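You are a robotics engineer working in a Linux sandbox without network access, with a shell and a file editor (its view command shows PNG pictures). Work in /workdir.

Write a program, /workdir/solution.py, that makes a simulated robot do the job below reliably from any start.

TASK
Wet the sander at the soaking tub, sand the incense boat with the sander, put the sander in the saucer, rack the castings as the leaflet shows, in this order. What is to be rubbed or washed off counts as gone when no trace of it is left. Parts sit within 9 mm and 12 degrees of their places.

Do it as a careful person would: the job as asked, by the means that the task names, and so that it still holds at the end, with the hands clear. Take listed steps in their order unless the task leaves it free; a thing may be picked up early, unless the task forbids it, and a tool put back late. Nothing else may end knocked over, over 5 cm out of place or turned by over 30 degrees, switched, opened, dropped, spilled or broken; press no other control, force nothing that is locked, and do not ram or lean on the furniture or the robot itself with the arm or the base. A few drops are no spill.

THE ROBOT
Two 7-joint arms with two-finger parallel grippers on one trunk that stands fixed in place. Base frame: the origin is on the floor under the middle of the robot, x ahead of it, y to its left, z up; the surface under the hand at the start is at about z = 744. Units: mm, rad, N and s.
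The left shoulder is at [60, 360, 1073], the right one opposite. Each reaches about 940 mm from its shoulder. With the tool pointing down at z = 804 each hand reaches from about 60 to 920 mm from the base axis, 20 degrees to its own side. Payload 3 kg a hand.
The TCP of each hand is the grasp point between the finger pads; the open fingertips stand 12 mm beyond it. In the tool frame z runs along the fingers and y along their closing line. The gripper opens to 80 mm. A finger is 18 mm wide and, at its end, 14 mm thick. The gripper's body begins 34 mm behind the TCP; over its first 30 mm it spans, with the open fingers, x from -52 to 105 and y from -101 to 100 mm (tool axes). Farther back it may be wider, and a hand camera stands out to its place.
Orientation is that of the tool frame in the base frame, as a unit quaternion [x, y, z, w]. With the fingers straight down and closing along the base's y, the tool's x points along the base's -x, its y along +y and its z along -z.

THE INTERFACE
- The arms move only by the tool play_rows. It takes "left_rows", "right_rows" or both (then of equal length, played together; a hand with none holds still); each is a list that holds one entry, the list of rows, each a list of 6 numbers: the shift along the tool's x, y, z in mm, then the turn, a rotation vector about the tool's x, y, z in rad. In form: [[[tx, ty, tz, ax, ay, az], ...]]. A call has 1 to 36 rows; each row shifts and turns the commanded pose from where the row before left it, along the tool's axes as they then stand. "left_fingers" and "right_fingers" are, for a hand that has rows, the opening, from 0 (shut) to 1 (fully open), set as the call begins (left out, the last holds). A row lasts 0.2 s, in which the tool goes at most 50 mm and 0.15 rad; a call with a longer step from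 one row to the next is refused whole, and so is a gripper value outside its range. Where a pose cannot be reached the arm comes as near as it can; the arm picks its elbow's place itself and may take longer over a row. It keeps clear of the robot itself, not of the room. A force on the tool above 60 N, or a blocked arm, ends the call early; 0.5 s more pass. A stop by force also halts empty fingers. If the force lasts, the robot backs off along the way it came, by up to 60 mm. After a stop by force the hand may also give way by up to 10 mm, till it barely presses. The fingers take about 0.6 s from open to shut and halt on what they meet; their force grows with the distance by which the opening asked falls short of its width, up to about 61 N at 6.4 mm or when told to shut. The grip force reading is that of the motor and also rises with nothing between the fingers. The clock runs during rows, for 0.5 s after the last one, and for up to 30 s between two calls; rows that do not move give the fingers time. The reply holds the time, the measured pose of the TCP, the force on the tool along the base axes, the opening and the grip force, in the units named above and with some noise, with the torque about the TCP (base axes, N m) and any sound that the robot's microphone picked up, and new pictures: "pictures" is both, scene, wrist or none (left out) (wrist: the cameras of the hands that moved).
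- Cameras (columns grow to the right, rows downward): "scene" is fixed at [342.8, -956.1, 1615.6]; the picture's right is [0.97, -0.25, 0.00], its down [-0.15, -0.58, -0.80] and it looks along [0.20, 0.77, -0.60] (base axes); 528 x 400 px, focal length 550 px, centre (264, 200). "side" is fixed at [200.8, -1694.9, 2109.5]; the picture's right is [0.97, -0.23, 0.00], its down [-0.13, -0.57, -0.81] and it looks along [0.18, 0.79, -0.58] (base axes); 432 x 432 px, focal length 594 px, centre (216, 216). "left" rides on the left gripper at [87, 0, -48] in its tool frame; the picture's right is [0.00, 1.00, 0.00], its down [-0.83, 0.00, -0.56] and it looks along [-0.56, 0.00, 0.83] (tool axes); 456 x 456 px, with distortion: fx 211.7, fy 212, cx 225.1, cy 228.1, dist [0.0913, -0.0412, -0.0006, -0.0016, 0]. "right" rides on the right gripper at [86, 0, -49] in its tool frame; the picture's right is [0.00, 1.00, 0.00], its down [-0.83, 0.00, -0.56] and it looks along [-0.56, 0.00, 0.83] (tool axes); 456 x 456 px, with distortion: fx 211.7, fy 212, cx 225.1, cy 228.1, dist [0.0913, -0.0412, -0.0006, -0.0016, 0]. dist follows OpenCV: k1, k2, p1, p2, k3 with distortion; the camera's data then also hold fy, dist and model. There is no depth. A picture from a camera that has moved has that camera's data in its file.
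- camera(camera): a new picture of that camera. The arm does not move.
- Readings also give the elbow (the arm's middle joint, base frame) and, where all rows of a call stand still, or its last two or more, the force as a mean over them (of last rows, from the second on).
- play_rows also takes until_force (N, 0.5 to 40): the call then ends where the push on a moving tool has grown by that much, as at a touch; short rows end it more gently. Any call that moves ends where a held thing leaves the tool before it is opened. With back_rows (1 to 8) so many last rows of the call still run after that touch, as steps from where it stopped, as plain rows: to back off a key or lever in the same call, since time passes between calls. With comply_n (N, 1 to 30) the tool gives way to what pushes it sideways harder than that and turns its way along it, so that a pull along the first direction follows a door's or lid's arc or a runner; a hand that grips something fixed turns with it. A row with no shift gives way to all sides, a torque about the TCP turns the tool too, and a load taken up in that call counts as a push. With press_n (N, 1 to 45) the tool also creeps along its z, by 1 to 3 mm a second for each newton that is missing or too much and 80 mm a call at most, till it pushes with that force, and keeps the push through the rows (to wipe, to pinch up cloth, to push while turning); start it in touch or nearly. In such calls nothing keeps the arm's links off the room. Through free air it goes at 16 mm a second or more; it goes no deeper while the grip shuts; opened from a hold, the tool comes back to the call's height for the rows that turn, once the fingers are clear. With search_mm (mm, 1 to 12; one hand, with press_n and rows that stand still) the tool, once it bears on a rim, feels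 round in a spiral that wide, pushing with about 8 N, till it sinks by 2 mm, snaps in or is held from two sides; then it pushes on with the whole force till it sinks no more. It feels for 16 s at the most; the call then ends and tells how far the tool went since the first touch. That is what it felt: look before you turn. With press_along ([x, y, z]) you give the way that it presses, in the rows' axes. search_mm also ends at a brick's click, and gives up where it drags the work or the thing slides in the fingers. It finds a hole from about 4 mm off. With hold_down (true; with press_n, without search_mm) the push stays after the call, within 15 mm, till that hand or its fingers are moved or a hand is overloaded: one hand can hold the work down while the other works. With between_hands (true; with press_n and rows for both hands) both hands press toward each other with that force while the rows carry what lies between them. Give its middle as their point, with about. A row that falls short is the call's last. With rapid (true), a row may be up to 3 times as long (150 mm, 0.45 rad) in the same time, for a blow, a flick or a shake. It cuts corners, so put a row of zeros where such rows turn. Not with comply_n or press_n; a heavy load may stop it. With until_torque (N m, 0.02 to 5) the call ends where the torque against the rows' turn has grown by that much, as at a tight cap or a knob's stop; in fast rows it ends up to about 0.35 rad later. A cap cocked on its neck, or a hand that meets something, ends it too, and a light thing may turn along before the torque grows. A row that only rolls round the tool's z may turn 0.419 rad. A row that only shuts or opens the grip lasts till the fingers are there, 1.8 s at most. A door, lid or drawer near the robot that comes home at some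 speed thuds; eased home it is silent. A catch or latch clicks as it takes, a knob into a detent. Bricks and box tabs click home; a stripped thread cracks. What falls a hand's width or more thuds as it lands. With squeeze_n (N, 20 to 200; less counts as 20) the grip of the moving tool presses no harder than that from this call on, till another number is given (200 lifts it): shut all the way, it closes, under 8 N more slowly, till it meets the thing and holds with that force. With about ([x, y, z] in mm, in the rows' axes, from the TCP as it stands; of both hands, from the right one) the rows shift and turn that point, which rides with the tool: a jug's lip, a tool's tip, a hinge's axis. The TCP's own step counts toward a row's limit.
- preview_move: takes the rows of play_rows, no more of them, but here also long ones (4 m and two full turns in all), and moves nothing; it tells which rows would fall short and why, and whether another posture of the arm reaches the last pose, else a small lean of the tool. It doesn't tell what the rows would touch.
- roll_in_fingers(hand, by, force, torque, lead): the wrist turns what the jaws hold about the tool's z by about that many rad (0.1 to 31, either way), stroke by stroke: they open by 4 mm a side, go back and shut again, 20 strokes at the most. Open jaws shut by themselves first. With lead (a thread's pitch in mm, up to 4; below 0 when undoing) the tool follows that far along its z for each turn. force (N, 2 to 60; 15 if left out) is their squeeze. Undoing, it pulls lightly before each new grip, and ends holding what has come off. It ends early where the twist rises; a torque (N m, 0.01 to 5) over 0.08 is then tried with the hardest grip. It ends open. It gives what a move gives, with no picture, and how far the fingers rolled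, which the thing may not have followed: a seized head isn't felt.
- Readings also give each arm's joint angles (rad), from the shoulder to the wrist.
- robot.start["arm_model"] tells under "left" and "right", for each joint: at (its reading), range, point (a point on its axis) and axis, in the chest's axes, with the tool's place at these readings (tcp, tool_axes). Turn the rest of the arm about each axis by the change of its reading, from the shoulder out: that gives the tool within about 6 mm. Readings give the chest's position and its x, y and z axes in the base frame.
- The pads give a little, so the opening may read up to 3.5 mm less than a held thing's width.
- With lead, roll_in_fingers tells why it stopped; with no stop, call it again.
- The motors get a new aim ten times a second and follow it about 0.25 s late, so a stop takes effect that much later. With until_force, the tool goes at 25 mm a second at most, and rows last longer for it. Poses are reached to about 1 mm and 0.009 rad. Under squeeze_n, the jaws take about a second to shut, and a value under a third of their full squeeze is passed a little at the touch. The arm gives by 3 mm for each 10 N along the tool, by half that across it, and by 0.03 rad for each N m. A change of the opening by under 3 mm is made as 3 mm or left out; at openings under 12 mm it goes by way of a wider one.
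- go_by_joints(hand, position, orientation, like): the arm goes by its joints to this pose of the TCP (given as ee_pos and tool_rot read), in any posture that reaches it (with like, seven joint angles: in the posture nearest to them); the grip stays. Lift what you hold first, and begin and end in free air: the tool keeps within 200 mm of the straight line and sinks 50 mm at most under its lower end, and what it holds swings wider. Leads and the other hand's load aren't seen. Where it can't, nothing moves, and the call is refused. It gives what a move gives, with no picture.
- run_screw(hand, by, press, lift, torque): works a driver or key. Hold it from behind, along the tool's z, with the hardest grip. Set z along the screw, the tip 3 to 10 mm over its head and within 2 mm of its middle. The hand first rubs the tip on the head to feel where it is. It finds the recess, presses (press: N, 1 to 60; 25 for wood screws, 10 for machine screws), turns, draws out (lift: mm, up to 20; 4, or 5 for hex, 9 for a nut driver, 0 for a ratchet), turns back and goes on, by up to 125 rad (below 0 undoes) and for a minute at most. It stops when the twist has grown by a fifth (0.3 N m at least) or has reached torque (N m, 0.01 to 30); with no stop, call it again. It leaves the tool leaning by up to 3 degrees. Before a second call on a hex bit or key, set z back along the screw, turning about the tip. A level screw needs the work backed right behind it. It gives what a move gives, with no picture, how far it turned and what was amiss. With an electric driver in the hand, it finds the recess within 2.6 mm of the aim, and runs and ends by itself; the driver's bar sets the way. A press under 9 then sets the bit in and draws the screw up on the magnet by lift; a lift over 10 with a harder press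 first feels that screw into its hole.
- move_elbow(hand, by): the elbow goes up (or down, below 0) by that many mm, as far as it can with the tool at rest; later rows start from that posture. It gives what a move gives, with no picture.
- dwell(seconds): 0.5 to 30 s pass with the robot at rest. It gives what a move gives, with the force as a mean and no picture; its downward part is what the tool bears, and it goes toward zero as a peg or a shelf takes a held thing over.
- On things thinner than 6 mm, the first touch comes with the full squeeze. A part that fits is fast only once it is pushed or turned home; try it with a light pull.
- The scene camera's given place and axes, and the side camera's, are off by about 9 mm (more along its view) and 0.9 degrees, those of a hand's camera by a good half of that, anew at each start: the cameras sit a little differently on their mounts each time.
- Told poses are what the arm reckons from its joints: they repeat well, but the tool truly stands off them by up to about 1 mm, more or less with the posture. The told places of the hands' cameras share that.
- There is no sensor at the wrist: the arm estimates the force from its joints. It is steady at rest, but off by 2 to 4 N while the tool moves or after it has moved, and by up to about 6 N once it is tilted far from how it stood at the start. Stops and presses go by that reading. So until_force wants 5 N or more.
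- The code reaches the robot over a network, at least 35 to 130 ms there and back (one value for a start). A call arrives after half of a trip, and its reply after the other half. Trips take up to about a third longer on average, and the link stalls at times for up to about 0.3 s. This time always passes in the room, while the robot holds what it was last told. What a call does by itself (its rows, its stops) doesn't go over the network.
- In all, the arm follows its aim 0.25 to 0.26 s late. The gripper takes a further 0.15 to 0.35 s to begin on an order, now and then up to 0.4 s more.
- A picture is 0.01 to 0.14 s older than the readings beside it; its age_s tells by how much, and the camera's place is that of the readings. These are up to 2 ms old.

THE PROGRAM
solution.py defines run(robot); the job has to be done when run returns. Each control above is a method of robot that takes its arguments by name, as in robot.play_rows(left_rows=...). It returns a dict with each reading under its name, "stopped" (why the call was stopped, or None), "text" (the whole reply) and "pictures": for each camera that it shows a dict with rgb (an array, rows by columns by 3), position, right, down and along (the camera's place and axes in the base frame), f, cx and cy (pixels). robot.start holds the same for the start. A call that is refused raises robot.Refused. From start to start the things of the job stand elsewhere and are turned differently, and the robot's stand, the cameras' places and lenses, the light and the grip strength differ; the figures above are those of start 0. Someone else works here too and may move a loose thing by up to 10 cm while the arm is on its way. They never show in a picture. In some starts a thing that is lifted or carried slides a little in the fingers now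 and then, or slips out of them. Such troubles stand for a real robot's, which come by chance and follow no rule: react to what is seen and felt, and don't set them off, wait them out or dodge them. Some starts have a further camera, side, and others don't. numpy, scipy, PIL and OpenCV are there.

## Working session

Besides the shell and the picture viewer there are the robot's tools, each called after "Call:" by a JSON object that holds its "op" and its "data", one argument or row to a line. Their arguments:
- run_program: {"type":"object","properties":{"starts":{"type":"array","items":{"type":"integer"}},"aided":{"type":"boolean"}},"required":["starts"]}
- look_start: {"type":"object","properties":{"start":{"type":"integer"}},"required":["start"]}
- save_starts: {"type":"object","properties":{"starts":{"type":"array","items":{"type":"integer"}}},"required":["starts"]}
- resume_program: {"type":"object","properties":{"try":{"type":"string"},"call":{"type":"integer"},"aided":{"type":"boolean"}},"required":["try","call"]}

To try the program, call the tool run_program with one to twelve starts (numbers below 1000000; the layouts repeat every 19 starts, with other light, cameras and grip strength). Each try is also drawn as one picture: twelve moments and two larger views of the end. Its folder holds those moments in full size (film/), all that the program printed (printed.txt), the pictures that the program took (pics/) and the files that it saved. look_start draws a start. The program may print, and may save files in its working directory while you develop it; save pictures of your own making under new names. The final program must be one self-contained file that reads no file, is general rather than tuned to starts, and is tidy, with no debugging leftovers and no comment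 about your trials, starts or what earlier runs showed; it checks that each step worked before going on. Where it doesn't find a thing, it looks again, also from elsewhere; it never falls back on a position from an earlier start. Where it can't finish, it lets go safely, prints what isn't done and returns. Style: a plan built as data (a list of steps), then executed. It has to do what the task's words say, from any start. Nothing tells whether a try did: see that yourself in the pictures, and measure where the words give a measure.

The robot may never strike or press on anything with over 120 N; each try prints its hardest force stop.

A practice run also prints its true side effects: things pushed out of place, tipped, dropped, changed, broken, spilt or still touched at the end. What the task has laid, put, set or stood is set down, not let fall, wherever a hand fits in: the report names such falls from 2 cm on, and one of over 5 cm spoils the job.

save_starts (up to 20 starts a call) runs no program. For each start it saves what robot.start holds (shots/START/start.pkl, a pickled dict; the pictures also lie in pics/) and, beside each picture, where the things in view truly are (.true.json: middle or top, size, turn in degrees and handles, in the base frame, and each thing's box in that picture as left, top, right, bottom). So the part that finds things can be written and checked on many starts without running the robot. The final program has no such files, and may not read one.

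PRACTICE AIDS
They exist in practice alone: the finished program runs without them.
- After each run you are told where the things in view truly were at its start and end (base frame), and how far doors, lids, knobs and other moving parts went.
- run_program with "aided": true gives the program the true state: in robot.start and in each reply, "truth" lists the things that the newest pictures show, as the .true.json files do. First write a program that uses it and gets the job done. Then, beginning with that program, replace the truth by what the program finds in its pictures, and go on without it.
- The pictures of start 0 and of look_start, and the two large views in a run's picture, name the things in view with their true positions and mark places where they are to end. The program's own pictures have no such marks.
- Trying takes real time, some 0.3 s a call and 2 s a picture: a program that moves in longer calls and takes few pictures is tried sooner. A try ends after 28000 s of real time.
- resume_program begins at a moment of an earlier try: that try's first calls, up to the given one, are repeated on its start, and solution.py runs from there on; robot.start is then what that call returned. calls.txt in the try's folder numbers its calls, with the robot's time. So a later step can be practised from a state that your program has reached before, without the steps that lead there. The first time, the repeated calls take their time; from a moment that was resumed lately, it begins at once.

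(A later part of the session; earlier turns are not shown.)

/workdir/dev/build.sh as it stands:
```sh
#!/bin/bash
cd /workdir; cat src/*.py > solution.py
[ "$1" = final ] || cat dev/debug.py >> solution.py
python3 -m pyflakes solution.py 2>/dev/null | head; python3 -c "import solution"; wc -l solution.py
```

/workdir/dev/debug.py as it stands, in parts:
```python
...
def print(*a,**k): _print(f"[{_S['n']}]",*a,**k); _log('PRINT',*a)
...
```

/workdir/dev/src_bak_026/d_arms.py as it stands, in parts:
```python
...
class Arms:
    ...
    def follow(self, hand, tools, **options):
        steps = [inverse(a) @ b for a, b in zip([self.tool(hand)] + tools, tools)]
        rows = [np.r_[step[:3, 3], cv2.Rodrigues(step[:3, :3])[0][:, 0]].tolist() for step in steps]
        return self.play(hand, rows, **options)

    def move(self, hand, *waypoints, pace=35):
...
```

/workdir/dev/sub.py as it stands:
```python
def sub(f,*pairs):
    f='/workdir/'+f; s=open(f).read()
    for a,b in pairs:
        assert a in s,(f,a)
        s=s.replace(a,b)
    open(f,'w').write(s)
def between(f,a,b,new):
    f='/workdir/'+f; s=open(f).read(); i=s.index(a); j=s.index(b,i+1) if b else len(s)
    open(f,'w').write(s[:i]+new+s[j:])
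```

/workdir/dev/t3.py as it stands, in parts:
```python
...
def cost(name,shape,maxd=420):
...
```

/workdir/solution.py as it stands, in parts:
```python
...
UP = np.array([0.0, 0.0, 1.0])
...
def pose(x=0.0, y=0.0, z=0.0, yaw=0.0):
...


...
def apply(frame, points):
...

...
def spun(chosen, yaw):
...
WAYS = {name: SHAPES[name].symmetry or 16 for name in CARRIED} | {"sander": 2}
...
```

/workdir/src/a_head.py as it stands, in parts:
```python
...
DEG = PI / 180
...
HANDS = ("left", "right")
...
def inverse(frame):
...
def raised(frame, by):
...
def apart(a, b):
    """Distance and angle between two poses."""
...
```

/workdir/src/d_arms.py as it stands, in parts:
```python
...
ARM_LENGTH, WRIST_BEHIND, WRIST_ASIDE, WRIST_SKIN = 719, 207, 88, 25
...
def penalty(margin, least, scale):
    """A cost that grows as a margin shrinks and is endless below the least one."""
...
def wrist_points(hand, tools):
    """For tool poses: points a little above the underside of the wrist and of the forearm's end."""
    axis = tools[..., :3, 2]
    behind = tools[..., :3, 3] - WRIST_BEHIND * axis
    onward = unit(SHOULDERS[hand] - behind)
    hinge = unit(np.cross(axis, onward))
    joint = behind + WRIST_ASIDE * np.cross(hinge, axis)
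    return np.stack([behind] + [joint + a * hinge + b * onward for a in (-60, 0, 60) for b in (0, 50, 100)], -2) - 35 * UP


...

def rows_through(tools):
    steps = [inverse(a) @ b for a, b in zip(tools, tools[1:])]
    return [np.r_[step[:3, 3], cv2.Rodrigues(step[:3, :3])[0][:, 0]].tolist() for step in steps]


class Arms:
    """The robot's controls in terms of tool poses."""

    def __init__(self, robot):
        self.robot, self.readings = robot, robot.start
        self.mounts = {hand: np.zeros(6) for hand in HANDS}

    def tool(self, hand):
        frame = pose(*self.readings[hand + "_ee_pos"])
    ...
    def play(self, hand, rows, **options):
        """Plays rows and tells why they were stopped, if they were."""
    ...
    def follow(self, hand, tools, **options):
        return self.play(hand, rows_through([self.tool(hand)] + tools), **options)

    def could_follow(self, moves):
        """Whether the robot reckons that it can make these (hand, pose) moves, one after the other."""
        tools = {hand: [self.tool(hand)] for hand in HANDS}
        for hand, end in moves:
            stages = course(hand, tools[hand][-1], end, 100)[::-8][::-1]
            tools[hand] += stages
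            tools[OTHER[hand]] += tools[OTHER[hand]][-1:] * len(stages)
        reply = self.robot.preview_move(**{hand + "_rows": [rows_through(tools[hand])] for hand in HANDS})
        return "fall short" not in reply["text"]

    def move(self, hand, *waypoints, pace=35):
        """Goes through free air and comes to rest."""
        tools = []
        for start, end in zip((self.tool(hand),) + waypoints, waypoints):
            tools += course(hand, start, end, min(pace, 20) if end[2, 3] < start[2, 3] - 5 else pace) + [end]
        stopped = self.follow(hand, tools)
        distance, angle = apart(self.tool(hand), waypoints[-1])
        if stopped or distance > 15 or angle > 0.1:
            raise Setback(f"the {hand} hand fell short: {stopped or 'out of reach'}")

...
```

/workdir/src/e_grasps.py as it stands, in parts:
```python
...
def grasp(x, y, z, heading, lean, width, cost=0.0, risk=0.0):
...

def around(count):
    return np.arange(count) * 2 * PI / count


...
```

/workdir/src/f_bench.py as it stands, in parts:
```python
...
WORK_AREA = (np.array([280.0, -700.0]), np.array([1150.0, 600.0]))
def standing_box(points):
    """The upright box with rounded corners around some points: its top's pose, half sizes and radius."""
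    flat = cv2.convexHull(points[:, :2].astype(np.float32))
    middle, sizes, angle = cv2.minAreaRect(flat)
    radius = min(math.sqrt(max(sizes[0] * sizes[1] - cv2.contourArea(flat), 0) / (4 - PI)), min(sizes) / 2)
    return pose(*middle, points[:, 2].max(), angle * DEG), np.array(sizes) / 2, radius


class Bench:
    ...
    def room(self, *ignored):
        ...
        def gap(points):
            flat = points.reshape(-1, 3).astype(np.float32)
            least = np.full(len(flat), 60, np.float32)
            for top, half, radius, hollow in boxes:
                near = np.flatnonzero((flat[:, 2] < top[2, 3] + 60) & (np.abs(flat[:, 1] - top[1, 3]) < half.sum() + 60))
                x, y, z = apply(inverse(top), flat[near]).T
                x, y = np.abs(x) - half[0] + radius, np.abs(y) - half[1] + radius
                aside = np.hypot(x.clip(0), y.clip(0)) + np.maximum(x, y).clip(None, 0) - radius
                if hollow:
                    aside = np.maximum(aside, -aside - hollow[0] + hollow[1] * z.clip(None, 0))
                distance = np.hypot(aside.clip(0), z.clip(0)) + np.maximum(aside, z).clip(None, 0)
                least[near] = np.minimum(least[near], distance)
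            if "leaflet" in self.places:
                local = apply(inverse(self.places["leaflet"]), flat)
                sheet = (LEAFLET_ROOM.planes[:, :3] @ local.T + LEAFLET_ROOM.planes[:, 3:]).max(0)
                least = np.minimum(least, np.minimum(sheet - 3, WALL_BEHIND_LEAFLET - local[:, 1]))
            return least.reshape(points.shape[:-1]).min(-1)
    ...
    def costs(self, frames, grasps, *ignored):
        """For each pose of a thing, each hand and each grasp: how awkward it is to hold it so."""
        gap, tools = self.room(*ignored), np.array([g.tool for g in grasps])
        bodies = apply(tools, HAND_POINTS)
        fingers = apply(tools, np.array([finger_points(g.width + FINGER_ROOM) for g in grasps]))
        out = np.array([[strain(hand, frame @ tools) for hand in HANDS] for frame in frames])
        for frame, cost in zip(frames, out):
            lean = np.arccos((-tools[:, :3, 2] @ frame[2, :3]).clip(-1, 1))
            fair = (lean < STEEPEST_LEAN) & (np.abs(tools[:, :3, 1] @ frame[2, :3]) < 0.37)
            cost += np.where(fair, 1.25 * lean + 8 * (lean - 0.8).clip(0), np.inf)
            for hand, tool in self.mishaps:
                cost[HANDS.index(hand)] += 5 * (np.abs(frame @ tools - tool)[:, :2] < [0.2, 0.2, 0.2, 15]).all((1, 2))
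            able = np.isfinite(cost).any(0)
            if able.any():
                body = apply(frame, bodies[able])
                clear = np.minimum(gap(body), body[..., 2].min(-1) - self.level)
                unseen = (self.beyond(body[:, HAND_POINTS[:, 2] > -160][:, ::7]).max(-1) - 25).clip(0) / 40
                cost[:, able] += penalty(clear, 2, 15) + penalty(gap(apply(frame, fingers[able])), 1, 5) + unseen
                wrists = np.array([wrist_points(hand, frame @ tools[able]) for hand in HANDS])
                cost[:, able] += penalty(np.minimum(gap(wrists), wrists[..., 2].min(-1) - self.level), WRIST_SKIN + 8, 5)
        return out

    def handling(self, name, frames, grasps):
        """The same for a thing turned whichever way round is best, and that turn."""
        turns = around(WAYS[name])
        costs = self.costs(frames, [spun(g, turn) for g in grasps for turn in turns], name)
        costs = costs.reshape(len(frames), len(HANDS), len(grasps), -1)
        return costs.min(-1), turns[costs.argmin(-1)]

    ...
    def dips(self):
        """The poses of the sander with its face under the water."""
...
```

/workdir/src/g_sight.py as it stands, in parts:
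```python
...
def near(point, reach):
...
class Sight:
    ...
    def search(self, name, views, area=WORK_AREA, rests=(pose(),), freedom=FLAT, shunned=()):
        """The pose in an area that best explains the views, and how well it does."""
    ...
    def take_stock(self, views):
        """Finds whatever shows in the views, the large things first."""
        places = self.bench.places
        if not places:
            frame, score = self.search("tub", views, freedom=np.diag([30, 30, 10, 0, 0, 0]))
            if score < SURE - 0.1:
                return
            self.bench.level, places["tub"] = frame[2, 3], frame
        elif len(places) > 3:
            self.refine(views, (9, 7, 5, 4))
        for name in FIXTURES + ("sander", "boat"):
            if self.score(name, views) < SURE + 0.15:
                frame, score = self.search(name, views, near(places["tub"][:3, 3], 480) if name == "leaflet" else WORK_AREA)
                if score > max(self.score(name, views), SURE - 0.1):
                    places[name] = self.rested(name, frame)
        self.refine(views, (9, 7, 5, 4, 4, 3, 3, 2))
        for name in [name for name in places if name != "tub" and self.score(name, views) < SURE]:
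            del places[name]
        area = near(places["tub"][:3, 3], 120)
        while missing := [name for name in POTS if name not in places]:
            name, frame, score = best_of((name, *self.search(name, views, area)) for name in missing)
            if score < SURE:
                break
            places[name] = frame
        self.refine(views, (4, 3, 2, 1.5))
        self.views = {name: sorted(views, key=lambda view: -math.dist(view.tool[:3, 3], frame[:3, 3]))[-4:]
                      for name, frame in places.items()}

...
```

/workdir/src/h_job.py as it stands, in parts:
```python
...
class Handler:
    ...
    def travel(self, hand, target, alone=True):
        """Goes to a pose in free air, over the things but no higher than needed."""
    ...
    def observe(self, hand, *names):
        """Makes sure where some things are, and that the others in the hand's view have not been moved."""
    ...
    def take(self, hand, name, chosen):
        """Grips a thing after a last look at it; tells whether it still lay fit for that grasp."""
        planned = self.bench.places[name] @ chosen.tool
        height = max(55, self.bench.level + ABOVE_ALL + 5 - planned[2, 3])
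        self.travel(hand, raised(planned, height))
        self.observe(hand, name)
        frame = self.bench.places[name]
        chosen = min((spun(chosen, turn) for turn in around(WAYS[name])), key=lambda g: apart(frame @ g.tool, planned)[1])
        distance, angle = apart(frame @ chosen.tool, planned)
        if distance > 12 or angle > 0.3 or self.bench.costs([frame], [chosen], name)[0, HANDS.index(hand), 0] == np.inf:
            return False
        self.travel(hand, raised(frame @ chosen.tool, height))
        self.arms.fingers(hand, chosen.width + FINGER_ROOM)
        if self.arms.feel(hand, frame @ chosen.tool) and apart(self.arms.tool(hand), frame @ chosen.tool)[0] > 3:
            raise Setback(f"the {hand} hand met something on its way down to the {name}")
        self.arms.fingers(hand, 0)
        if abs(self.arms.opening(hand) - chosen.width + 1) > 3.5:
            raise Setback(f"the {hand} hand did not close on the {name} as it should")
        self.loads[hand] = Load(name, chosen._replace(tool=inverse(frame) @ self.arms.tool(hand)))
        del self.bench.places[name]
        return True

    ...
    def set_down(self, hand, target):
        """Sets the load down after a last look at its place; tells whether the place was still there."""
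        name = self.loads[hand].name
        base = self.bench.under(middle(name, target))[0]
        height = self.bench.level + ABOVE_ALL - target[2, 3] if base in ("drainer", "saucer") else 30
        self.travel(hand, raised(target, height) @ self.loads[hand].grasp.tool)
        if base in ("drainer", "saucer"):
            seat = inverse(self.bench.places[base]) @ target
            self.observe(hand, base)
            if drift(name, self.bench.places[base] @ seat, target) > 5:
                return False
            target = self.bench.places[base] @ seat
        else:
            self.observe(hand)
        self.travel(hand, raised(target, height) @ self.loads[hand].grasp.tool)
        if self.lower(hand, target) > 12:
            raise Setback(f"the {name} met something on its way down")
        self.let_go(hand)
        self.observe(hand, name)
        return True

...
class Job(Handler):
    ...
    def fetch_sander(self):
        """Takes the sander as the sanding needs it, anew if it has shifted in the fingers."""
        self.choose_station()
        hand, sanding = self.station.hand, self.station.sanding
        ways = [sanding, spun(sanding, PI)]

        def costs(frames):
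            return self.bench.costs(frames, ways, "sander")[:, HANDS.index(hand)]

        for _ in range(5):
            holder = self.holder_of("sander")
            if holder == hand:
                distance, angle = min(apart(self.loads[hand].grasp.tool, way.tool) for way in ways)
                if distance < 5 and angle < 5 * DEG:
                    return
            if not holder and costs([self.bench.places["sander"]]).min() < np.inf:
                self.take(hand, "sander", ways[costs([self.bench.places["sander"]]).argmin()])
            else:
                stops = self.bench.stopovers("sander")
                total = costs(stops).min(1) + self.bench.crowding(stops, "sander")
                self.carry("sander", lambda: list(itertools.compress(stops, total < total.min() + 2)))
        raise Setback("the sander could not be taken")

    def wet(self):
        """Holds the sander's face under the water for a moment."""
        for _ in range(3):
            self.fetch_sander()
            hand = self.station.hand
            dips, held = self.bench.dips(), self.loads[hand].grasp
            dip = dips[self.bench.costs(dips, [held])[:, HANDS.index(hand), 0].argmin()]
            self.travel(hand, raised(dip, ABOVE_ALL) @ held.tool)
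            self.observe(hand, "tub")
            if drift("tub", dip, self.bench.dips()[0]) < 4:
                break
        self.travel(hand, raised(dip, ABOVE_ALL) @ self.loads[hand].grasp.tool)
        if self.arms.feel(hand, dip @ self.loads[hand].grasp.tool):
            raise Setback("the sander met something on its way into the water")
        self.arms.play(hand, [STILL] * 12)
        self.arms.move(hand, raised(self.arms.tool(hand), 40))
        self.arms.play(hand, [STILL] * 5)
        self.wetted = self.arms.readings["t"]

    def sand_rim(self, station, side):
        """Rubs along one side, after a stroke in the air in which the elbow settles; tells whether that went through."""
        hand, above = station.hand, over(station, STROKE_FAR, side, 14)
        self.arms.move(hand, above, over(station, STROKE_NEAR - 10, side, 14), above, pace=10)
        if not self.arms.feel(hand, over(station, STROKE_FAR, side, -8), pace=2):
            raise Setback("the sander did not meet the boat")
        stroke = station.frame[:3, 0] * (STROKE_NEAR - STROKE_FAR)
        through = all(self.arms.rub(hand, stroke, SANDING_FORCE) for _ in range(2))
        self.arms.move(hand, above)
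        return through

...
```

```bash
cd /workdir && cp -r src dev/src_bak_035 && python3 - <<'E'
import sys; sys.path.insert(0,'dev')
from sub import *
between('src/d_arms.py','    def could_follow','    def move(','')
between('src/d_arms.py','def rows_through','class Arms','')
sub('src/d_arms.py',('''        return self.play(hand, rows_through([self.tool(hand)] + tools), **options)
''','''        steps = [inverse(a) @ b for a, b in zip([self.tool(hand)] + tools, tools)]
        rows = [np.r_[step[:3, 3], cv2.Rodrigues(step[:3, :3])[0][:, 0]].tolist() for step in steps]
        return self.play(hand, rows, **options)
'''))
sub('src/e_grasps.py',('''def around(count):''','''def alike(a, b):
    distance, angle = apart(a.tool, b.tool)
    return distance < 5 and angle < 5 * DEG


def around(count):'''))
sub('src/f_bench.py',('''    def handling(self, name, frames, grasps):
        """The same for a thing''','''    def allows(self, hand, name, frame, chosen):
        return self.costs([frame], [chosen], name)[0, HANDS.index(hand), 0] < np.inf

    def handling(self, name, frames, grasps):
        """The costs for a thing'''))
sub('src/h_job.py',
('''or self.bench.costs([frame], [chosen], name)[0, HANDS.index(hand), 0] == np.inf:''','''or not self.bench.allows(hand, name, frame, chosen):'''),
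('''tells whether the place was still there."""
        name = self.loads[hand].name
''','''tells whether both were still fit for that."""
        name, held = self.loads[hand]
'''),
('''else 30
        self.travel(hand, raised(target, height) @ self.loads[hand].grasp.tool)
''','''else 30
        self.travel(hand, raised(target, height) @ held.tool)
'''),
('''            self.observe(hand)
        self.travel(hand, raised(target, height) @ self.loads[hand].grasp.tool)
''','''            self.observe(hand)
        seen = self.loads[hand].grasp
        if not alike(held, seen) and not self.bench.allows(hand, name, target, seen):
            return False
        self.travel(hand, raised(target, height) @ seen.tool)
'''),
('''            if holder == hand:
                distance, angle = min(apart(self.loads[hand].grasp.tool, way.tool) for way in ways)
                if distance < 5 and angle < 5 * DEG:
                    return
''','''            if holder == hand and any(alike(self.loads[hand].grasp, way) for way in ways):
                return
'''),
('''self.bench.dips()[0]) < 4:
''','''self.bench.dips()[0]) < 4 and alike(held, self.loads[hand].grasp):
'''))
E
dev/build.sh; awk 'length>120{print FILENAME":"FNR": "length}' src/*.py; export OMP_NUM_THREADS=1 OPENBLAS_NUM_THREADS=1; cd dev; (timeout 500 python3 mc.py 11 1 1 0 0 1 2 3 4 5 6 7 8 9 > /tmp/mc1.txt 2>&1 & timeout 500 python3 mc.py 11 1 1 0 10 11 12 13 14 15 16 17 18 > /tmp/mc2.txt 2>&1; wait); cat /tmp/mc1.txt /tmp/mc2.txt
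```

```text
1822 solution.py
src/d_arms.py:42: 122
src/f_bench.py:67: 121
src/f_bench.py:101: 121
src/g_sight.py:202: 124
src/h_job.py:130: 122
src/h_job.py:385: 121
0 11 ok legs 13 cpu 13 
1 11 ok legs 10 cpu 15 
2 11 ok legs 14 cpu 31 
3 11 ok legs 15 cpu 8 
4 11 ok legs 11 cpu 10 
5 11 ok legs 12 cpu 20 
6 11 ok legs 11 cpu 10 
7 11 ok legs 10 cpu 12 
8 11 ok legs 13 cpu 8 
9 11 ok legs 12 cpu 17 
10 11 ok legs 11 cpu 12 
11 11 ok legs 9 cpu 9 
12 11 ok legs 15 cpu 17 
13 11 ok legs 10 cpu 11 
14 11 ok legs 10 cpu 10 
15 11 ok legs 12 cpu 13 
16 11 ok legs 9 cpu 10 
17 11 ok legs 12 cpu 20 
18 11 ok legs 12 cpu 8 
```

```bash
cd /workdir && python3 - <<'E'
import sys; sys.path.insert(0,'dev')
from sub import *
sub('src/d_arms.py',('''    return np.stack([behind] + [joint + a * hinge + b * onward for a in (-60, 0, 60) for b in (0, 50, 100)], -2) - 35 * UP
''','''    forearm = [joint + a * hinge + b * onward for a in (-60, 0, 60) for b in (0, 50, 100)]
    return np.stack([behind] + forearm, -2) - 35 * UP
'''))
sub('src/f_bench.py',('''                near = np.flatnonzero((flat[:, 2] < top[2, 3] + 60) & (np.abs(flat[:, 1] - top[1, 3]) < half.sum() + 60))
                x, y, z = apply(inverse(top), flat[near]).T
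''','''                close = np.flatnonzero((flat[:, 2] < top[2, 3] + 60) & (abs(flat[:, 1] - top[1, 3]) < half.sum() + 60))
                x, y, z = apply(inverse(top), flat[close]).T
'''),('least[near] = np.minimum(least[near], distance)','least[close] = np.minimum(least[close], distance)'),
('''                cost[:, able] += penalty(np.minimum(gap(wrists), wrists[..., 2].min(-1) - self.level), WRIST_SKIN + 8, 5)
''','''                clear = np.minimum(gap(wrists), wrists[..., 2].min(-1) - self.level)
                cost[:, able] += penalty(clear, WRIST_SKIN + 8, 5)
'''),
('''    middle, sizes, angle = cv2.minAreaRect(flat)''','''    centre, sizes, angle = cv2.minAreaRect(flat)'''),
('''pose(*middle, points[:, 2].max()''','''pose(*centre, points[:, 2].max()'''))
sub('src/g_sight.py',('''                frame, score = self.search(name, views, near(places["tub"][:3, 3], 480) if name == "leaflet" else WORK_AREA)
''','''                area = near(places["tub"][:3, 3], 480) if name == "leaflet" else WORK_AREA
                frame, score = self.search(name, views, area)
'''))
sub('src/h_job.py',('''        chosen = min((spun(chosen, turn) for turn in around(WAYS[name])), key=lambda g: apart(frame @ g.tool, planned)[1])
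''','''        ways = [spun(chosen, turn) for turn in around(WAYS[name])]
        chosen = min(ways, key=lambda way: apart(frame @ way.tool, planned)[1])
'''),
('''"""Rubs along one side, after a stroke in the air in which the elbow settles; tells whether that went through."""''',
 '''"""Rubs along one side, after a stroke in the air in which the elbow settles; tells whether it could."""'''))
E
dev/build.sh final; awk 'length>120{print FILENAME":"FNR": "length}' solution.py
python3 - <<'E'
import ast,re,collections
s=open('/workdir/solution.py').read(); t=ast.parse(s)
defs=[]
for n in ast.walk(t):
    if isinstance(n,(ast.FunctionDef,ast.ClassDef)): defs.append(n.name)
for n in t.body:
    if isinstance(n,ast.Assign):
        for x in ast.walk(n.targets[0]):
            if isinstance(x,ast.Name): defs.append(x.id)
    if isinstance(n,(ast.Import,ast.ImportFrom)): defs+= [a.asname or a.name for a in n.names]
print([d for d in set(defs) if len(re.findall(r'\b'+d+r'\b',s))<2])
attrs=set(re.findall(r'self\.(\w+)',s)); print([a for a in attrs if len(re.findall(r'\b'+a+r'\b',s))<2])
# unused args/locals
for f in ast.walk(t):
    if isinstance(f,ast.FunctionDef):
        loads={x.id for x in ast.walk(f) if isinstance(x,ast.Name) and isinstance(x.ctx,ast.Load)}
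        st={x.id for x in ast.walk(f) if isinstance(x,ast.Name) and isinstance(x.ctx,ast.Store)}|{a.arg for a in f.args.args}
        u=st-loads-{'_','self'}
        if u: print(f.name,u)
E
grep -n -i -E "start [0-9]|trial|earlier|debug|tuned|runs? " solution.py | head; dev/build.sh
```

```text
1755 solution.py
[]
[]
120:    """A flat outline, seen from the side from which it runs anticlockwise."""
754:# At the sanding station x runs along the boat, from the hand that holds it to the hand that sands.
1048:    run = np.linspace(0, 2 * BOAT_REACH + PI * 26, 156)
1049:    along, angle = np.minimum(run, run[::-1]).clip(0, BOAT_REACH), ((run - BOAT_REACH) / 26).clip(0, PI)
1826 solution.py
```

Call:
{"op": "run_program", "data": {
  "starts": [41,42,43,44,45,47,48,49,50,51,52,53]
}}

```text
start 41: the program ran to its end; ended at 1006 s after 379 calls; force stops 0; side effects: none; picture: runs/036_start41/film.png
truly, at the start (base frame, mm): sander middle [635.0, -34.0, 751.0], turned 174.0 degrees; soaking tub middle [730.0, 202.0, 773.0], turned 99.0 degrees; incense boat middle [807.0, -55.0, 741.0], turned 34.0 degrees; saucer top [646.0, -235.0, 735.0], turned 86.0 degrees; peg drainer middle [833.0, -339.0, 767.0], turned -91.0 degrees; taper pot middle [799.0, 161.0, 769.0], turned 99.0 degrees; taper pot middle [772.0, 271.0, 769.0], turned 99.0 degrees; cube pot middle [662.0, 244.0, 757.0], turned 99.0 degrees; six-sided pot middle [689.0, 134.0, 762.0], turned 99.0 degrees; saucer middle [646.0, -235.0, 739.0], turned -94.0 degrees; liner flask middle [789.0, -565.0, 785.0], turned -86.0 degrees
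truly, at the end (base frame, mm): sander middle [647.0, -237.0, 755.0], turned -94.0 degrees; soaking tub middle [730.0, 202.0, 773.0], turned 99.0 degrees; incense boat middle [793.0, -293.0, 754.0], turned -91.0 degrees; saucer top [647.0, -236.0, 735.0], turned 86.0 degrees; peg drainer middle [833.0, -339.0, 767.0], turned -91.0 degrees; taper pot middle [880.0, -428.0, 783.0], turned 121.0 degrees; taper pot middle [883.0, -252.0, 783.0], turned 48.0 degrees; cube pot middle [880.0, -339.0, 771.0], turned -91.0 degrees; six-sided pot middle [791.0, -426.0, 776.0], turned 30.0 degrees
[379] The job is done.

start 42: the program ran to its end; ended at 846 s after 324 calls; force stops 0; side effects: none; picture: runs/036_start42/film.png
truly, at the start (base frame, mm): sander middle [488.0, -177.0, 765.0], turned -151.0 degrees; soaking tub middle [616.0, 29.0, 786.0], turned 80.0 degrees; incense boat middle [610.0, -226.0, 755.0], turned 136.0 degrees; saucer top [379.0, -380.0, 748.0], turned 85.0 degrees; peg drainer middle [580.0, -460.0, 781.0], turned -107.0 degrees; taper pot middle [667.0, -33.0, 783.0], turned 80.0 degrees; taper pot middle [677.0, 80.0, 783.0], turned 80.0 degrees; cube pot middle [565.0, 90.0, 771.0], turned 80.0 degrees; six-sided pot middle [555.0, -23.0, 776.0], turned 80.0 degrees; saucer middle [379.0, -380.0, 753.0], turned -95.0 degrees
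truly, at the end (base frame, mm): sander middle [379.0, -383.0, 769.0], turned -96.0 degrees; soaking tub middle [616.0, 29.0, 786.0], turned 80.0 degrees; incense boat middle [554.0, -404.0, 768.0], turned -107.0 degrees; saucer top [379.0, -380.0, 748.0], turned 84.0 degrees; peg drainer middle [580.0, -460.0, 781.0], turned -107.0 degrees; taper pot middle [598.0, -558.0, 797.0], turned -150.0 degrees; taper pot middle [651.0, -390.0, 797.0], turned 73.0 degrees; cube pot middle [629.0, -476.0, 785.0], turned -17.0 degrees; six-sided pot middle [514.0, -532.0, 790.0], turned 132.0 degrees; saucer middle [379.0, -380.0, 753.0], turned -96.0 degrees; liner flask middle [472.0, -688.0, 799.0], turned -102.0 degrees
[321] The job is done.

start 43: the program ran to its end; ended at 950 s after 351 calls; force stops 0; side effects: none; picture: runs/036_start43/film.png
truly, at the start (base frame, mm): sander middle [565.0, 79.0, 767.0], turned 59.0 degrees; soaking tub middle [587.0, 299.0, 788.0], turned 101.0 degrees; incense boat middle [727.0, 80.0, 757.0], turned 21.0 degrees; saucer top [537.0, -95.0, 750.0], turned 102.0 degrees; peg drainer middle [729.0, -179.0, 783.0], turned -92.0 degrees; taper pot middle [657.0, 261.0, 785.0], turned 101.0 degrees; taper pot middle [625.0, 370.0, 785.0], turned 101.0 degrees; cube pot middle [517.0, 337.0, 773.0], turned 101.0 degrees; six-sided pot middle [549.0, 229.0, 778.0], turned 101.0 degrees; saucer middle [537.0, -95.0, 755.0], turned -78.0 degrees
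truly, at the end (base frame, mm): sander middle [537.0, -96.0, 771.0], turned 102.0 degrees; soaking tub middle [587.0, 299.0, 788.0], turned 101.0 degrees; incense boat middle [690.0, -132.0, 770.0], turned -92.0 degrees; saucer top [537.0, -95.0, 750.0], turned 102.0 degrees; peg drainer middle [729.0, -179.0, 783.0], turned -92.0 degrees; taper pot middle [780.0, -92.0, 799.0], turned 118.0 degrees; taper pot middle [774.0, -268.0, 799.0], turned -36.0 degrees; cube pot middle [776.0, -181.0, 787.0], turned -2.0 degrees; six-sided pot middle [683.0, -266.0, 792.0], turned 28.0 degrees
[351] The job is done.

start 44: the program ran to its end; ended at 1219 s after 460 calls; force stops 0; side effects: none; picture: runs/036_start44/film.png
truly, at the start (base frame, mm): sander middle [595.0, 23.0, 769.0], turned 112.0 degrees; soaking tub middle [540.0, 289.0, 790.0], turned 99.0 degrees; incense boat middle [723.0, 54.0, 759.0], turned -98.0 degrees; saucer top [548.0, -144.0, 752.0], turned 101.0 degrees; peg drainer middle [727.0, -172.0, 785.0], turned -75.0 degrees; taper pot middle [608.0, 247.0, 787.0], turned 99.0 degrees; taper pot middle [582.0, 357.0, 787.0], turned 99.0 degrees; cube pot middle [472.0, 331.0, 775.0], turned 99.0 degrees; six-sided pot middle [498.0, 221.0, 780.0], turned 99.0 degrees; saucer middle [548.0, -144.0, 757.0], turned -79.0 degrees; liner flask middle [719.0, -437.0, 803.0], turned -78.0 degrees; soap pump middle [815.0, -458.0, 811.0], turned -78.0 degrees
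truly, at the end (base frame, mm): sander middle [549.0, -146.0, 773.0], turned 102.0 degrees; soaking tub middle [540.0, 289.0, 790.0], turned 99.0 degrees; incense boat middle [674.0, -140.0, 772.0], turned -74.0 degrees; saucer top [548.0, -144.0, 752.0], turned 101.0 degrees; peg drainer middle [727.0, -172.0, 785.0], turned -75.0 degrees; taper pot middle [796.0, -245.0, 801.0], turned 38.0 degrees; taper pot middle [750.0, -74.0, 801.0], turned 29.0 degrees; cube pot middle [773.0, -160.0, 789.0], turned 15.0 degrees; six-sided pot middle [710.0, -267.0, 794.0], turned 46.0 degrees
[172] sand the incense boat: the sander did not meet the boat
[234] sand the incense boat: the right hand fell short: out of reach
[281] sand the incense boat: the saucer is not where it was
[459] The job is done.

start 45: the program ran to its end; ended at 821 s after 305 calls; force stops 0; side effects: none; picture: runs/036_start45/film.png
truly, at the start (base frame, mm): sander middle [624.0, -167.0, 770.0], turned 178.0 degrees; soaking tub middle [591.0, 129.0, 791.0], turned 91.0 degrees; incense boat middle [561.0, -72.0, 760.0], turned -176.0 degrees; saucer top [487.0, -340.0, 753.0], turned 80.0 degrees; peg drainer middle [656.0, -405.0, 786.0], turned -88.0 degrees; taper pot middle [653.0, 78.0, 788.0], turned 91.0 degrees; taper pot middle [642.0, 191.0, 788.0], turned 91.0 degrees; cube pot middle [529.0, 180.0, 776.0], turned 91.0 degrees; six-sided pot middle [540.0, 67.0, 781.0], turned 91.0 degrees; saucer middle [487.0, -340.0, 758.0], turned -100.0 degrees
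truly, at the end (base frame, mm): sander middle [485.0, -343.0, 774.0], turned -100.0 degrees; soaking tub middle [591.0, 129.0, 791.0], turned 91.0 degrees; incense boat middle [611.0, -361.0, 773.0], turned -89.0 degrees; saucer top [487.0, -340.0, 753.0], turned 80.0 degrees; peg drainer middle [656.0, -405.0, 786.0], turned -88.0 degrees; taper pot middle [707.0, -492.0, 802.0], turned -106.0 degrees; taper pot middle [699.0, -316.0, 802.0], turned 77.0 degrees; cube pot middle [703.0, -404.0, 790.0], turned 2.0 degrees; six-sided pot middle [617.0, -495.0, 795.0], turned 32.0 degrees; saucer middle [487.0, -340.0, 758.0], turned -100.0 degrees
[305] The job is done.

start 47: the program ran to its end; ended at 959 s after 363 calls; force stops 0; side effects: none; picture: runs/036_start47/film.png
truly, at the start (base frame, mm): sander middle [582.0, -214.0, 761.0], turned -21.0 degrees; soaking tub middle [686.0, 30.0, 783.0], turned 87.0 degrees; incense boat middle [737.0, -295.0, 751.0], turned -3.0 degrees; saucer top [536.0, -358.0, 745.0], turned 87.0 degrees; peg drainer middle [703.0, -482.0, 777.0], turned -97.0 degrees; taper pot middle [744.0, -24.0, 779.0], turned 87.0 degrees; taper pot middle [741.0, 89.0, 779.0], turned 87.0 degrees; cube pot middle [628.0, 85.0, 767.0], turned 87.0 degrees; six-sided pot middle [631.0, -28.0, 772.0], turned 87.0 degrees; saucer middle [536.0, -358.0, 749.0], turned -93.0 degrees
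truly, at the end (base frame, mm): sander middle [536.0, -359.0, 765.0], turned -93.0 degrees; soaking tub middle [686.0, 30.0, 783.0], turned 87.0 degrees; incense boat middle [668.0, -431.0, 764.0], turned -97.0 degrees; saucer top [538.0, -360.0, 745.0], turned 87.0 degrees; peg drainer middle [703.0, -482.0, 777.0], turned -97.0 degrees; taper pot middle [738.0, -575.0, 793.0], turned -109.0 degrees; taper pot middle [760.0, -401.0, 793.0], turned 85.0 degrees; cube pot middle [749.0, -488.0, 781.0], turned -8.0 degrees; six-sided pot middle [650.0, -564.0, 786.0], turned 21.0 degrees; saucer middle [538.0, -360.0, 749.0], turned -93.0 degrees
[363] The job is done.

start 48: the program ran to its end; ended at 820 s after 306 calls; force stops 0; side effects: none; picture: runs/036_start48/film.png
truly, at the start (base frame, mm): sander middle [473.0, -95.0, 750.0], turned 178.0 degrees; soaking tub middle [526.0, 217.0, 772.0], turned 105.0 degrees; incense boat middle [584.0, -40.0, 740.0], turned 57.0 degrees; saucer top [521.0, -339.0, 734.0], turned 99.0 degrees; peg drainer middle [680.0, -251.0, 766.0], turned -71.0 degrees; taper pot middle [598.0, 183.0, 768.0], turned 105.0 degrees; taper pot middle [559.0, 290.0, 768.0], turned 105.0 degrees; cube pot middle [453.0, 251.0, 756.0], turned 105.0 degrees; six-sided pot middle [492.0, 145.0, 761.0], turned 105.0 degrees; saucer middle [521.0, -339.0, 738.0], turned -81.0 degrees; liner flask middle [707.0, -517.0, 784.0], turned -77.0 degrees; soap pump middle [804.0, -536.0, 792.0], turned -77.0 degrees; soap holder middle [618.0, -599.0, 742.0], turned -77.0 degrees; dispenser sleeve middle [726.0, -600.0, 773.0], turned -77.0 degrees; pump stand middle [814.0, -533.0, 769.0], turned -77.0 degrees
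truly, at the end (base frame, mm): sander middle [521.0, -340.0, 754.0], turned 99.0 degrees; soaking tub middle [526.0, 217.0, 772.0], turned 105.0 degrees; incense boat middle [627.0, -222.0, 753.0], turned -71.0 degrees; saucer top [521.0, -339.0, 734.0], turned 99.0 degrees; peg drainer middle [680.0, -251.0, 766.0], turned -71.0 degrees; taper pot middle [754.0, -318.0, 782.0], turned -114.0 degrees; taper pot middle [696.0, -152.0, 782.0], turned 75.0 degrees; cube pot middle [725.0, -236.0, 770.0], turned 19.0 degrees; six-sided pot middle [671.0, -348.0, 775.0], turned 49.0 degrees; saucer middle [521.0, -339.0, 738.0], turned -81.0 degrees
[306] The job is done.

start 49: the program ran to its end; ended at 884 s after 330 calls; force stops 0; side effects: none; picture: runs/036_start49/film.png
truly, at the start (base frame, mm): sander middle [508.0, -144.0, 762.0], turned 38.0 degrees; soaking tub middle [613.0, 164.0, 783.0], turned 87.0 degrees; incense boat middle [685.0, -87.0, 752.0], turned 162.0 degrees; saucer top [508.0, -269.0, 745.0], turned 96.0 degrees; peg drainer middle [664.0, -338.0, 778.0], turned 89.0 degrees; taper pot middle [672.0, 110.0, 780.0], turned 87.0 degrees; taper pot middle [667.0, 223.0, 780.0], turned 87.0 degrees; cube pot middle [554.0, 218.0, 768.0], turned 87.0 degrees; six-sided pot middle [559.0, 105.0, 773.0], turned 87.0 degrees; saucer middle [508.0, -269.0, 750.0], turned -84.0 degrees
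truly, at the end (base frame, mm): sander middle [508.0, -271.0, 766.0], turned 96.0 degrees; soaking tub middle [613.0, 164.0, 783.0], turned 87.0 degrees; incense boat middle [707.0, -384.0, 765.0], turned 89.0 degrees; saucer top [508.0, -269.0, 745.0], turned 96.0 degrees; peg drainer middle [664.0, -338.0, 778.0], turned 89.0 degrees; taper pot middle [621.0, -248.0, 794.0], turned -12.0 degrees; taper pot middle [617.0, -425.0, 794.0], turned -86.0 degrees; cube pot middle [618.0, -337.0, 782.0], turned -1.0 degrees; six-sided pot middle [709.0, -250.0, 787.0], turned 27.0 degrees; saucer middle [508.0, -269.0, 750.0], turned -84.0 degrees
[237] rack the other taper pot: the right hand fell short: stopped in row 5 (right hand): the held thing left the tool; the commanded pose is now the measured one
[330] The job is done.

start 50: the program ran to its end; ended at 994 s after 391 calls; force stops 0; side effects: none; picture: runs/036_start50/film.png
truly, at the start (base frame, mm): sander middle [565.0, 59.0, 763.0], turned 154.0 degrees; soaking tub middle [577.0, 409.0, 784.0], turned 105.0 degrees; incense boat middle [683.0, 198.0, 753.0], turned 0.0 degrees; saucer top [589.0, -70.0, 746.0], turned 91.0 degrees; peg drainer middle [783.0, -74.0, 779.0], turned -84.0 degrees; taper pot middle [650.0, 375.0, 781.0], turned 105.0 degrees; taper pot middle [611.0, 481.0, 781.0], turned 105.0 degrees; cube pot middle [505.0, 443.0, 769.0], turned 105.0 degrees; six-sided pot middle [543.0, 336.0, 774.0], turned 105.0 degrees; saucer middle [589.0, -70.0, 751.0], turned -89.0 degrees; liner flask middle [797.0, -318.0, 797.0], turned -75.0 degrees; soap pump middle [894.0, -333.0, 805.0], turned -75.0 degrees
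truly, at the end (base frame, mm): sander middle [589.0, -69.0, 767.0], turned 91.0 degrees; soaking tub middle [577.0, 409.0, 784.0], turned 105.0 degrees; incense boat middle [737.0, -35.0, 766.0], turned -84.0 degrees; saucer top [590.0, -70.0, 746.0], turned 91.0 degrees; peg drainer middle [783.0, -74.0, 779.0], turned -84.0 degrees; taper pot middle [822.0, 17.0, 795.0], turned 89.0 degrees; taper pot middle [839.0, -157.0, 795.0], turned 4.0 degrees; cube pot middle [829.0, -69.0, 783.0], turned -84.0 degrees; six-sided pot middle [750.0, -166.0, 788.0], turned 96.0 degrees
[44] lay the boat ready: the left hand met something on its way down to the boat
[391] The job is done.

start 51: the program ran to its end; ended at 864 s after 324 calls; force stops 0; side effects: none; picture: runs/036_start51/film.png
truly, at the start (base frame, mm): sander middle [533.0, -185.0, 759.0], turned 79.0 degrees; soaking tub middle [661.0, 46.0, 781.0], turned 82.0 degrees; incense boat middle [656.0, -191.0, 749.0], turned 163.0 degrees; saucer top [471.0, -323.0, 743.0], turned -109.0 degrees; peg drainer middle [612.0, -432.0, 775.0], turned -101.0 degrees; taper pot middle [714.0, -13.0, 777.0], turned 82.0 degrees; taper pot middle [720.0, 100.0, 777.0], turned 82.0 degrees; cube pot middle [607.0, 106.0, 765.0], turned 82.0 degrees; six-sided pot middle [601.0, -7.0, 770.0], turned 82.0 degrees; saucer middle [471.0, -323.0, 747.0], turned 71.0 degrees; liner flask middle [561.0, -698.0, 793.0], turned -100.0 degrees
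truly, at the end (base frame, mm): sander middle [471.0, -324.0, 763.0], turned 71.0 degrees; soaking tub middle [661.0, 46.0, 781.0], turned 82.0 degrees; incense boat middle [581.0, -379.0, 762.0], turned -102.0 degrees; saucer top [471.0, -323.0, 743.0], turned -109.0 degrees; peg drainer middle [612.0, -432.0, 775.0], turned -101.0 degrees; taper pot middle [641.0, -527.0, 791.0], turned -107.0 degrees; taper pot middle [676.0, -356.0, 791.0], turned 66.0 degrees; cube pot middle [659.0, -442.0, 779.0], turned -11.0 degrees; six-sided pot middle [554.0, -510.0, 784.0], turned 19.0 degrees; saucer middle [471.0, -323.0, 747.0], turned 71.0 degrees
[324] The job is done.

start 52: the program ran to its end; ended at 768 s after 333 calls; force stops 0; side effects: none; picture: runs/036_start52/film.png
truly, at the start (base frame, mm): sander middle [486.0, 26.0, 759.0], turned 109.0 degrees; soaking tub middle [548.0, 253.0, 781.0], turned 103.0 degrees; incense boat middle [621.0, -10.0, 749.0], turned -119.0 degrees; saucer top [495.0, -107.0, 743.0], turned -59.0 degrees; peg drainer middle [677.0, -253.0, 775.0], turned 12.0 degrees; taper pot middle [619.0, 217.0, 777.0], turned 103.0 degrees; taper pot middle [584.0, 325.0, 777.0], turned 103.0 degrees; cube pot middle [476.0, 289.0, 765.0], turned 103.0 degrees; six-sided pot middle [512.0, 182.0, 770.0], turned 103.0 degrees; saucer middle [495.0, -107.0, 747.0], turned 121.0 degrees; liner flask middle [697.0, -440.0, 793.0], turned -77.0 degrees; soap pump middle [794.0, -460.0, 801.0], turned -77.0 degrees; pump stand middle [804.0, -457.0, 778.0], turned -77.0 degrees; drainer leaflet middle [856.0, 106.0, 872.0], turned -77.0 degrees; dispenser sleeve middle [716.0, -523.0, 782.0], turned -77.0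 degrees; soap holder middle [608.0, -522.0, 751.0], turned -77.0 degrees
truly, at the end (base frame, mm): sander middle [549.0, 4.0, 759.0], turned 60.0 degrees; soaking tub middle [548.0, 253.0, 781.0], turned 103.0 degrees; incense boat middle [667.0, -52.0, 749.0], turned 86.0 degrees; saucer top [495.0, -107.0, 743.0], turned -59.0 degrees; peg drainer middle [677.0, -253.0, 775.0], turned 12.0 degrees; taper pot middle [620.0, 217.0, 777.0], turned 103.0 degrees; taper pot middle [584.0, 324.0, 777.0], turned 103.0 degrees; cube pot middle [476.0, 289.0, 765.0], turned 103.0 degrees; six-sided pot middle [512.0, 181.0, 770.0], turned 103.0 degrees; saucer middle [495.0, -107.0, 747.0], turned 121.0 degrees; liner flask middle [697.0, -440.0, 793.0], turned -77.0 degrees; soap holder middle [608.0, -522.0, 751.0], turned -77.0 degrees
[198] put the sander in the saucer: the right hand fell short: out of reach
[207] put the sander in the saucer: the right hand fell short: out of reach
[214] put the sander in the saucer: the right hand fell short: out of reach
[221] put the sander in the saucer: the right hand fell short: out of reach
[228] put the sander in the saucer: the right hand fell short: out of reach
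[235] put the sander in the saucer: the right hand fell short: out of reach
[242] put the sander in the saucer: the right hand fell short: out of reach
[249] put the sander in the saucer: the right hand fell short: out of reach
[256] put the sander in the saucer: the right hand fell short: out of reach
[263] put the sander in the saucer: the right hand fell short: out of reach
[270] draw the hands back: the right hand fell short: out of reach
[277] draw the hands back: the right hand fell short: out of reach
[284] draw the hands back: the right hand fell short: out of reach
[291] draw the hands back: the right hand fell short: out of reach
[298] draw the hands back: the right hand fell short: out of reach
[305] draw the hands back: the right hand fell short: out of reach
[312] draw the hands back: the right hand fell short: out of reach
[319] draw the hands back: the right hand fell short: out of reach
[326] draw the hands back: the right hand fell short: out of reach
[333] draw the hands back: the right hand fell short: out of reach
[333] Not done: put the sander in the saucer; rack the incense boat; rack a taper pot; rack the other taper pot; rack the cube pot; rack the six-sided pot; check that all is in its place

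start 53: the program ran to its end; ended at 1005 s after 386 calls; force stops 0; side effects: none; picture: runs/036_start53/film.png
truly, at the start (base frame, mm): sander middle [602.0, -92.0, 764.0], turned -180.0 degrees; soaking tub middle [670.0, 196.0, 785.0], turned 94.0 degrees; incense boat middle [762.0, -45.0, 754.0], turned 113.0 degrees; saucer top [552.0, -199.0, 747.0], turned 104.0 degrees; peg drainer middle [734.0, -306.0, 780.0], turned -77.0 degrees; taper pot middle [735.0, 149.0, 782.0], turned 94.0 degrees; taper pot middle [717.0, 261.0, 782.0], turned 94.0 degrees; cube pot middle [605.0, 243.0, 770.0], turned 94.0 degrees; six-sided pot middle [623.0, 131.0, 775.0], turned 94.0 degrees; saucer middle [552.0, -199.0, 752.0], turned -76.0 degrees; drainer leaflet middle [970.0, 16.0, 876.0], turned -87.0 degrees
truly, at the end (base frame, mm): sander middle [552.0, -200.0, 768.0], turned 104.0 degrees; soaking tub middle [670.0, 196.0, 785.0], turned 94.0 degrees; incense boat middle [683.0, -271.0, 767.0], turned -77.0 degrees; saucer top [552.0, -199.0, 747.0], turned 104.0 degrees; peg drainer middle [734.0, -306.0, 780.0], turned -77.0 degrees; taper pot middle [800.0, -381.0, 796.0], turned 36.0 degrees; taper pot middle [760.0, -210.0, 796.0], turned -24.0 degrees; cube pot middle [780.0, -296.0, 784.0], turned 14.0 degrees; six-sided pot middle [715.0, -401.0, 789.0], turned 45.0 degrees
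[59] sand the incense boat: the left hand did not close on the boat as it should
[386] The job is done.
```

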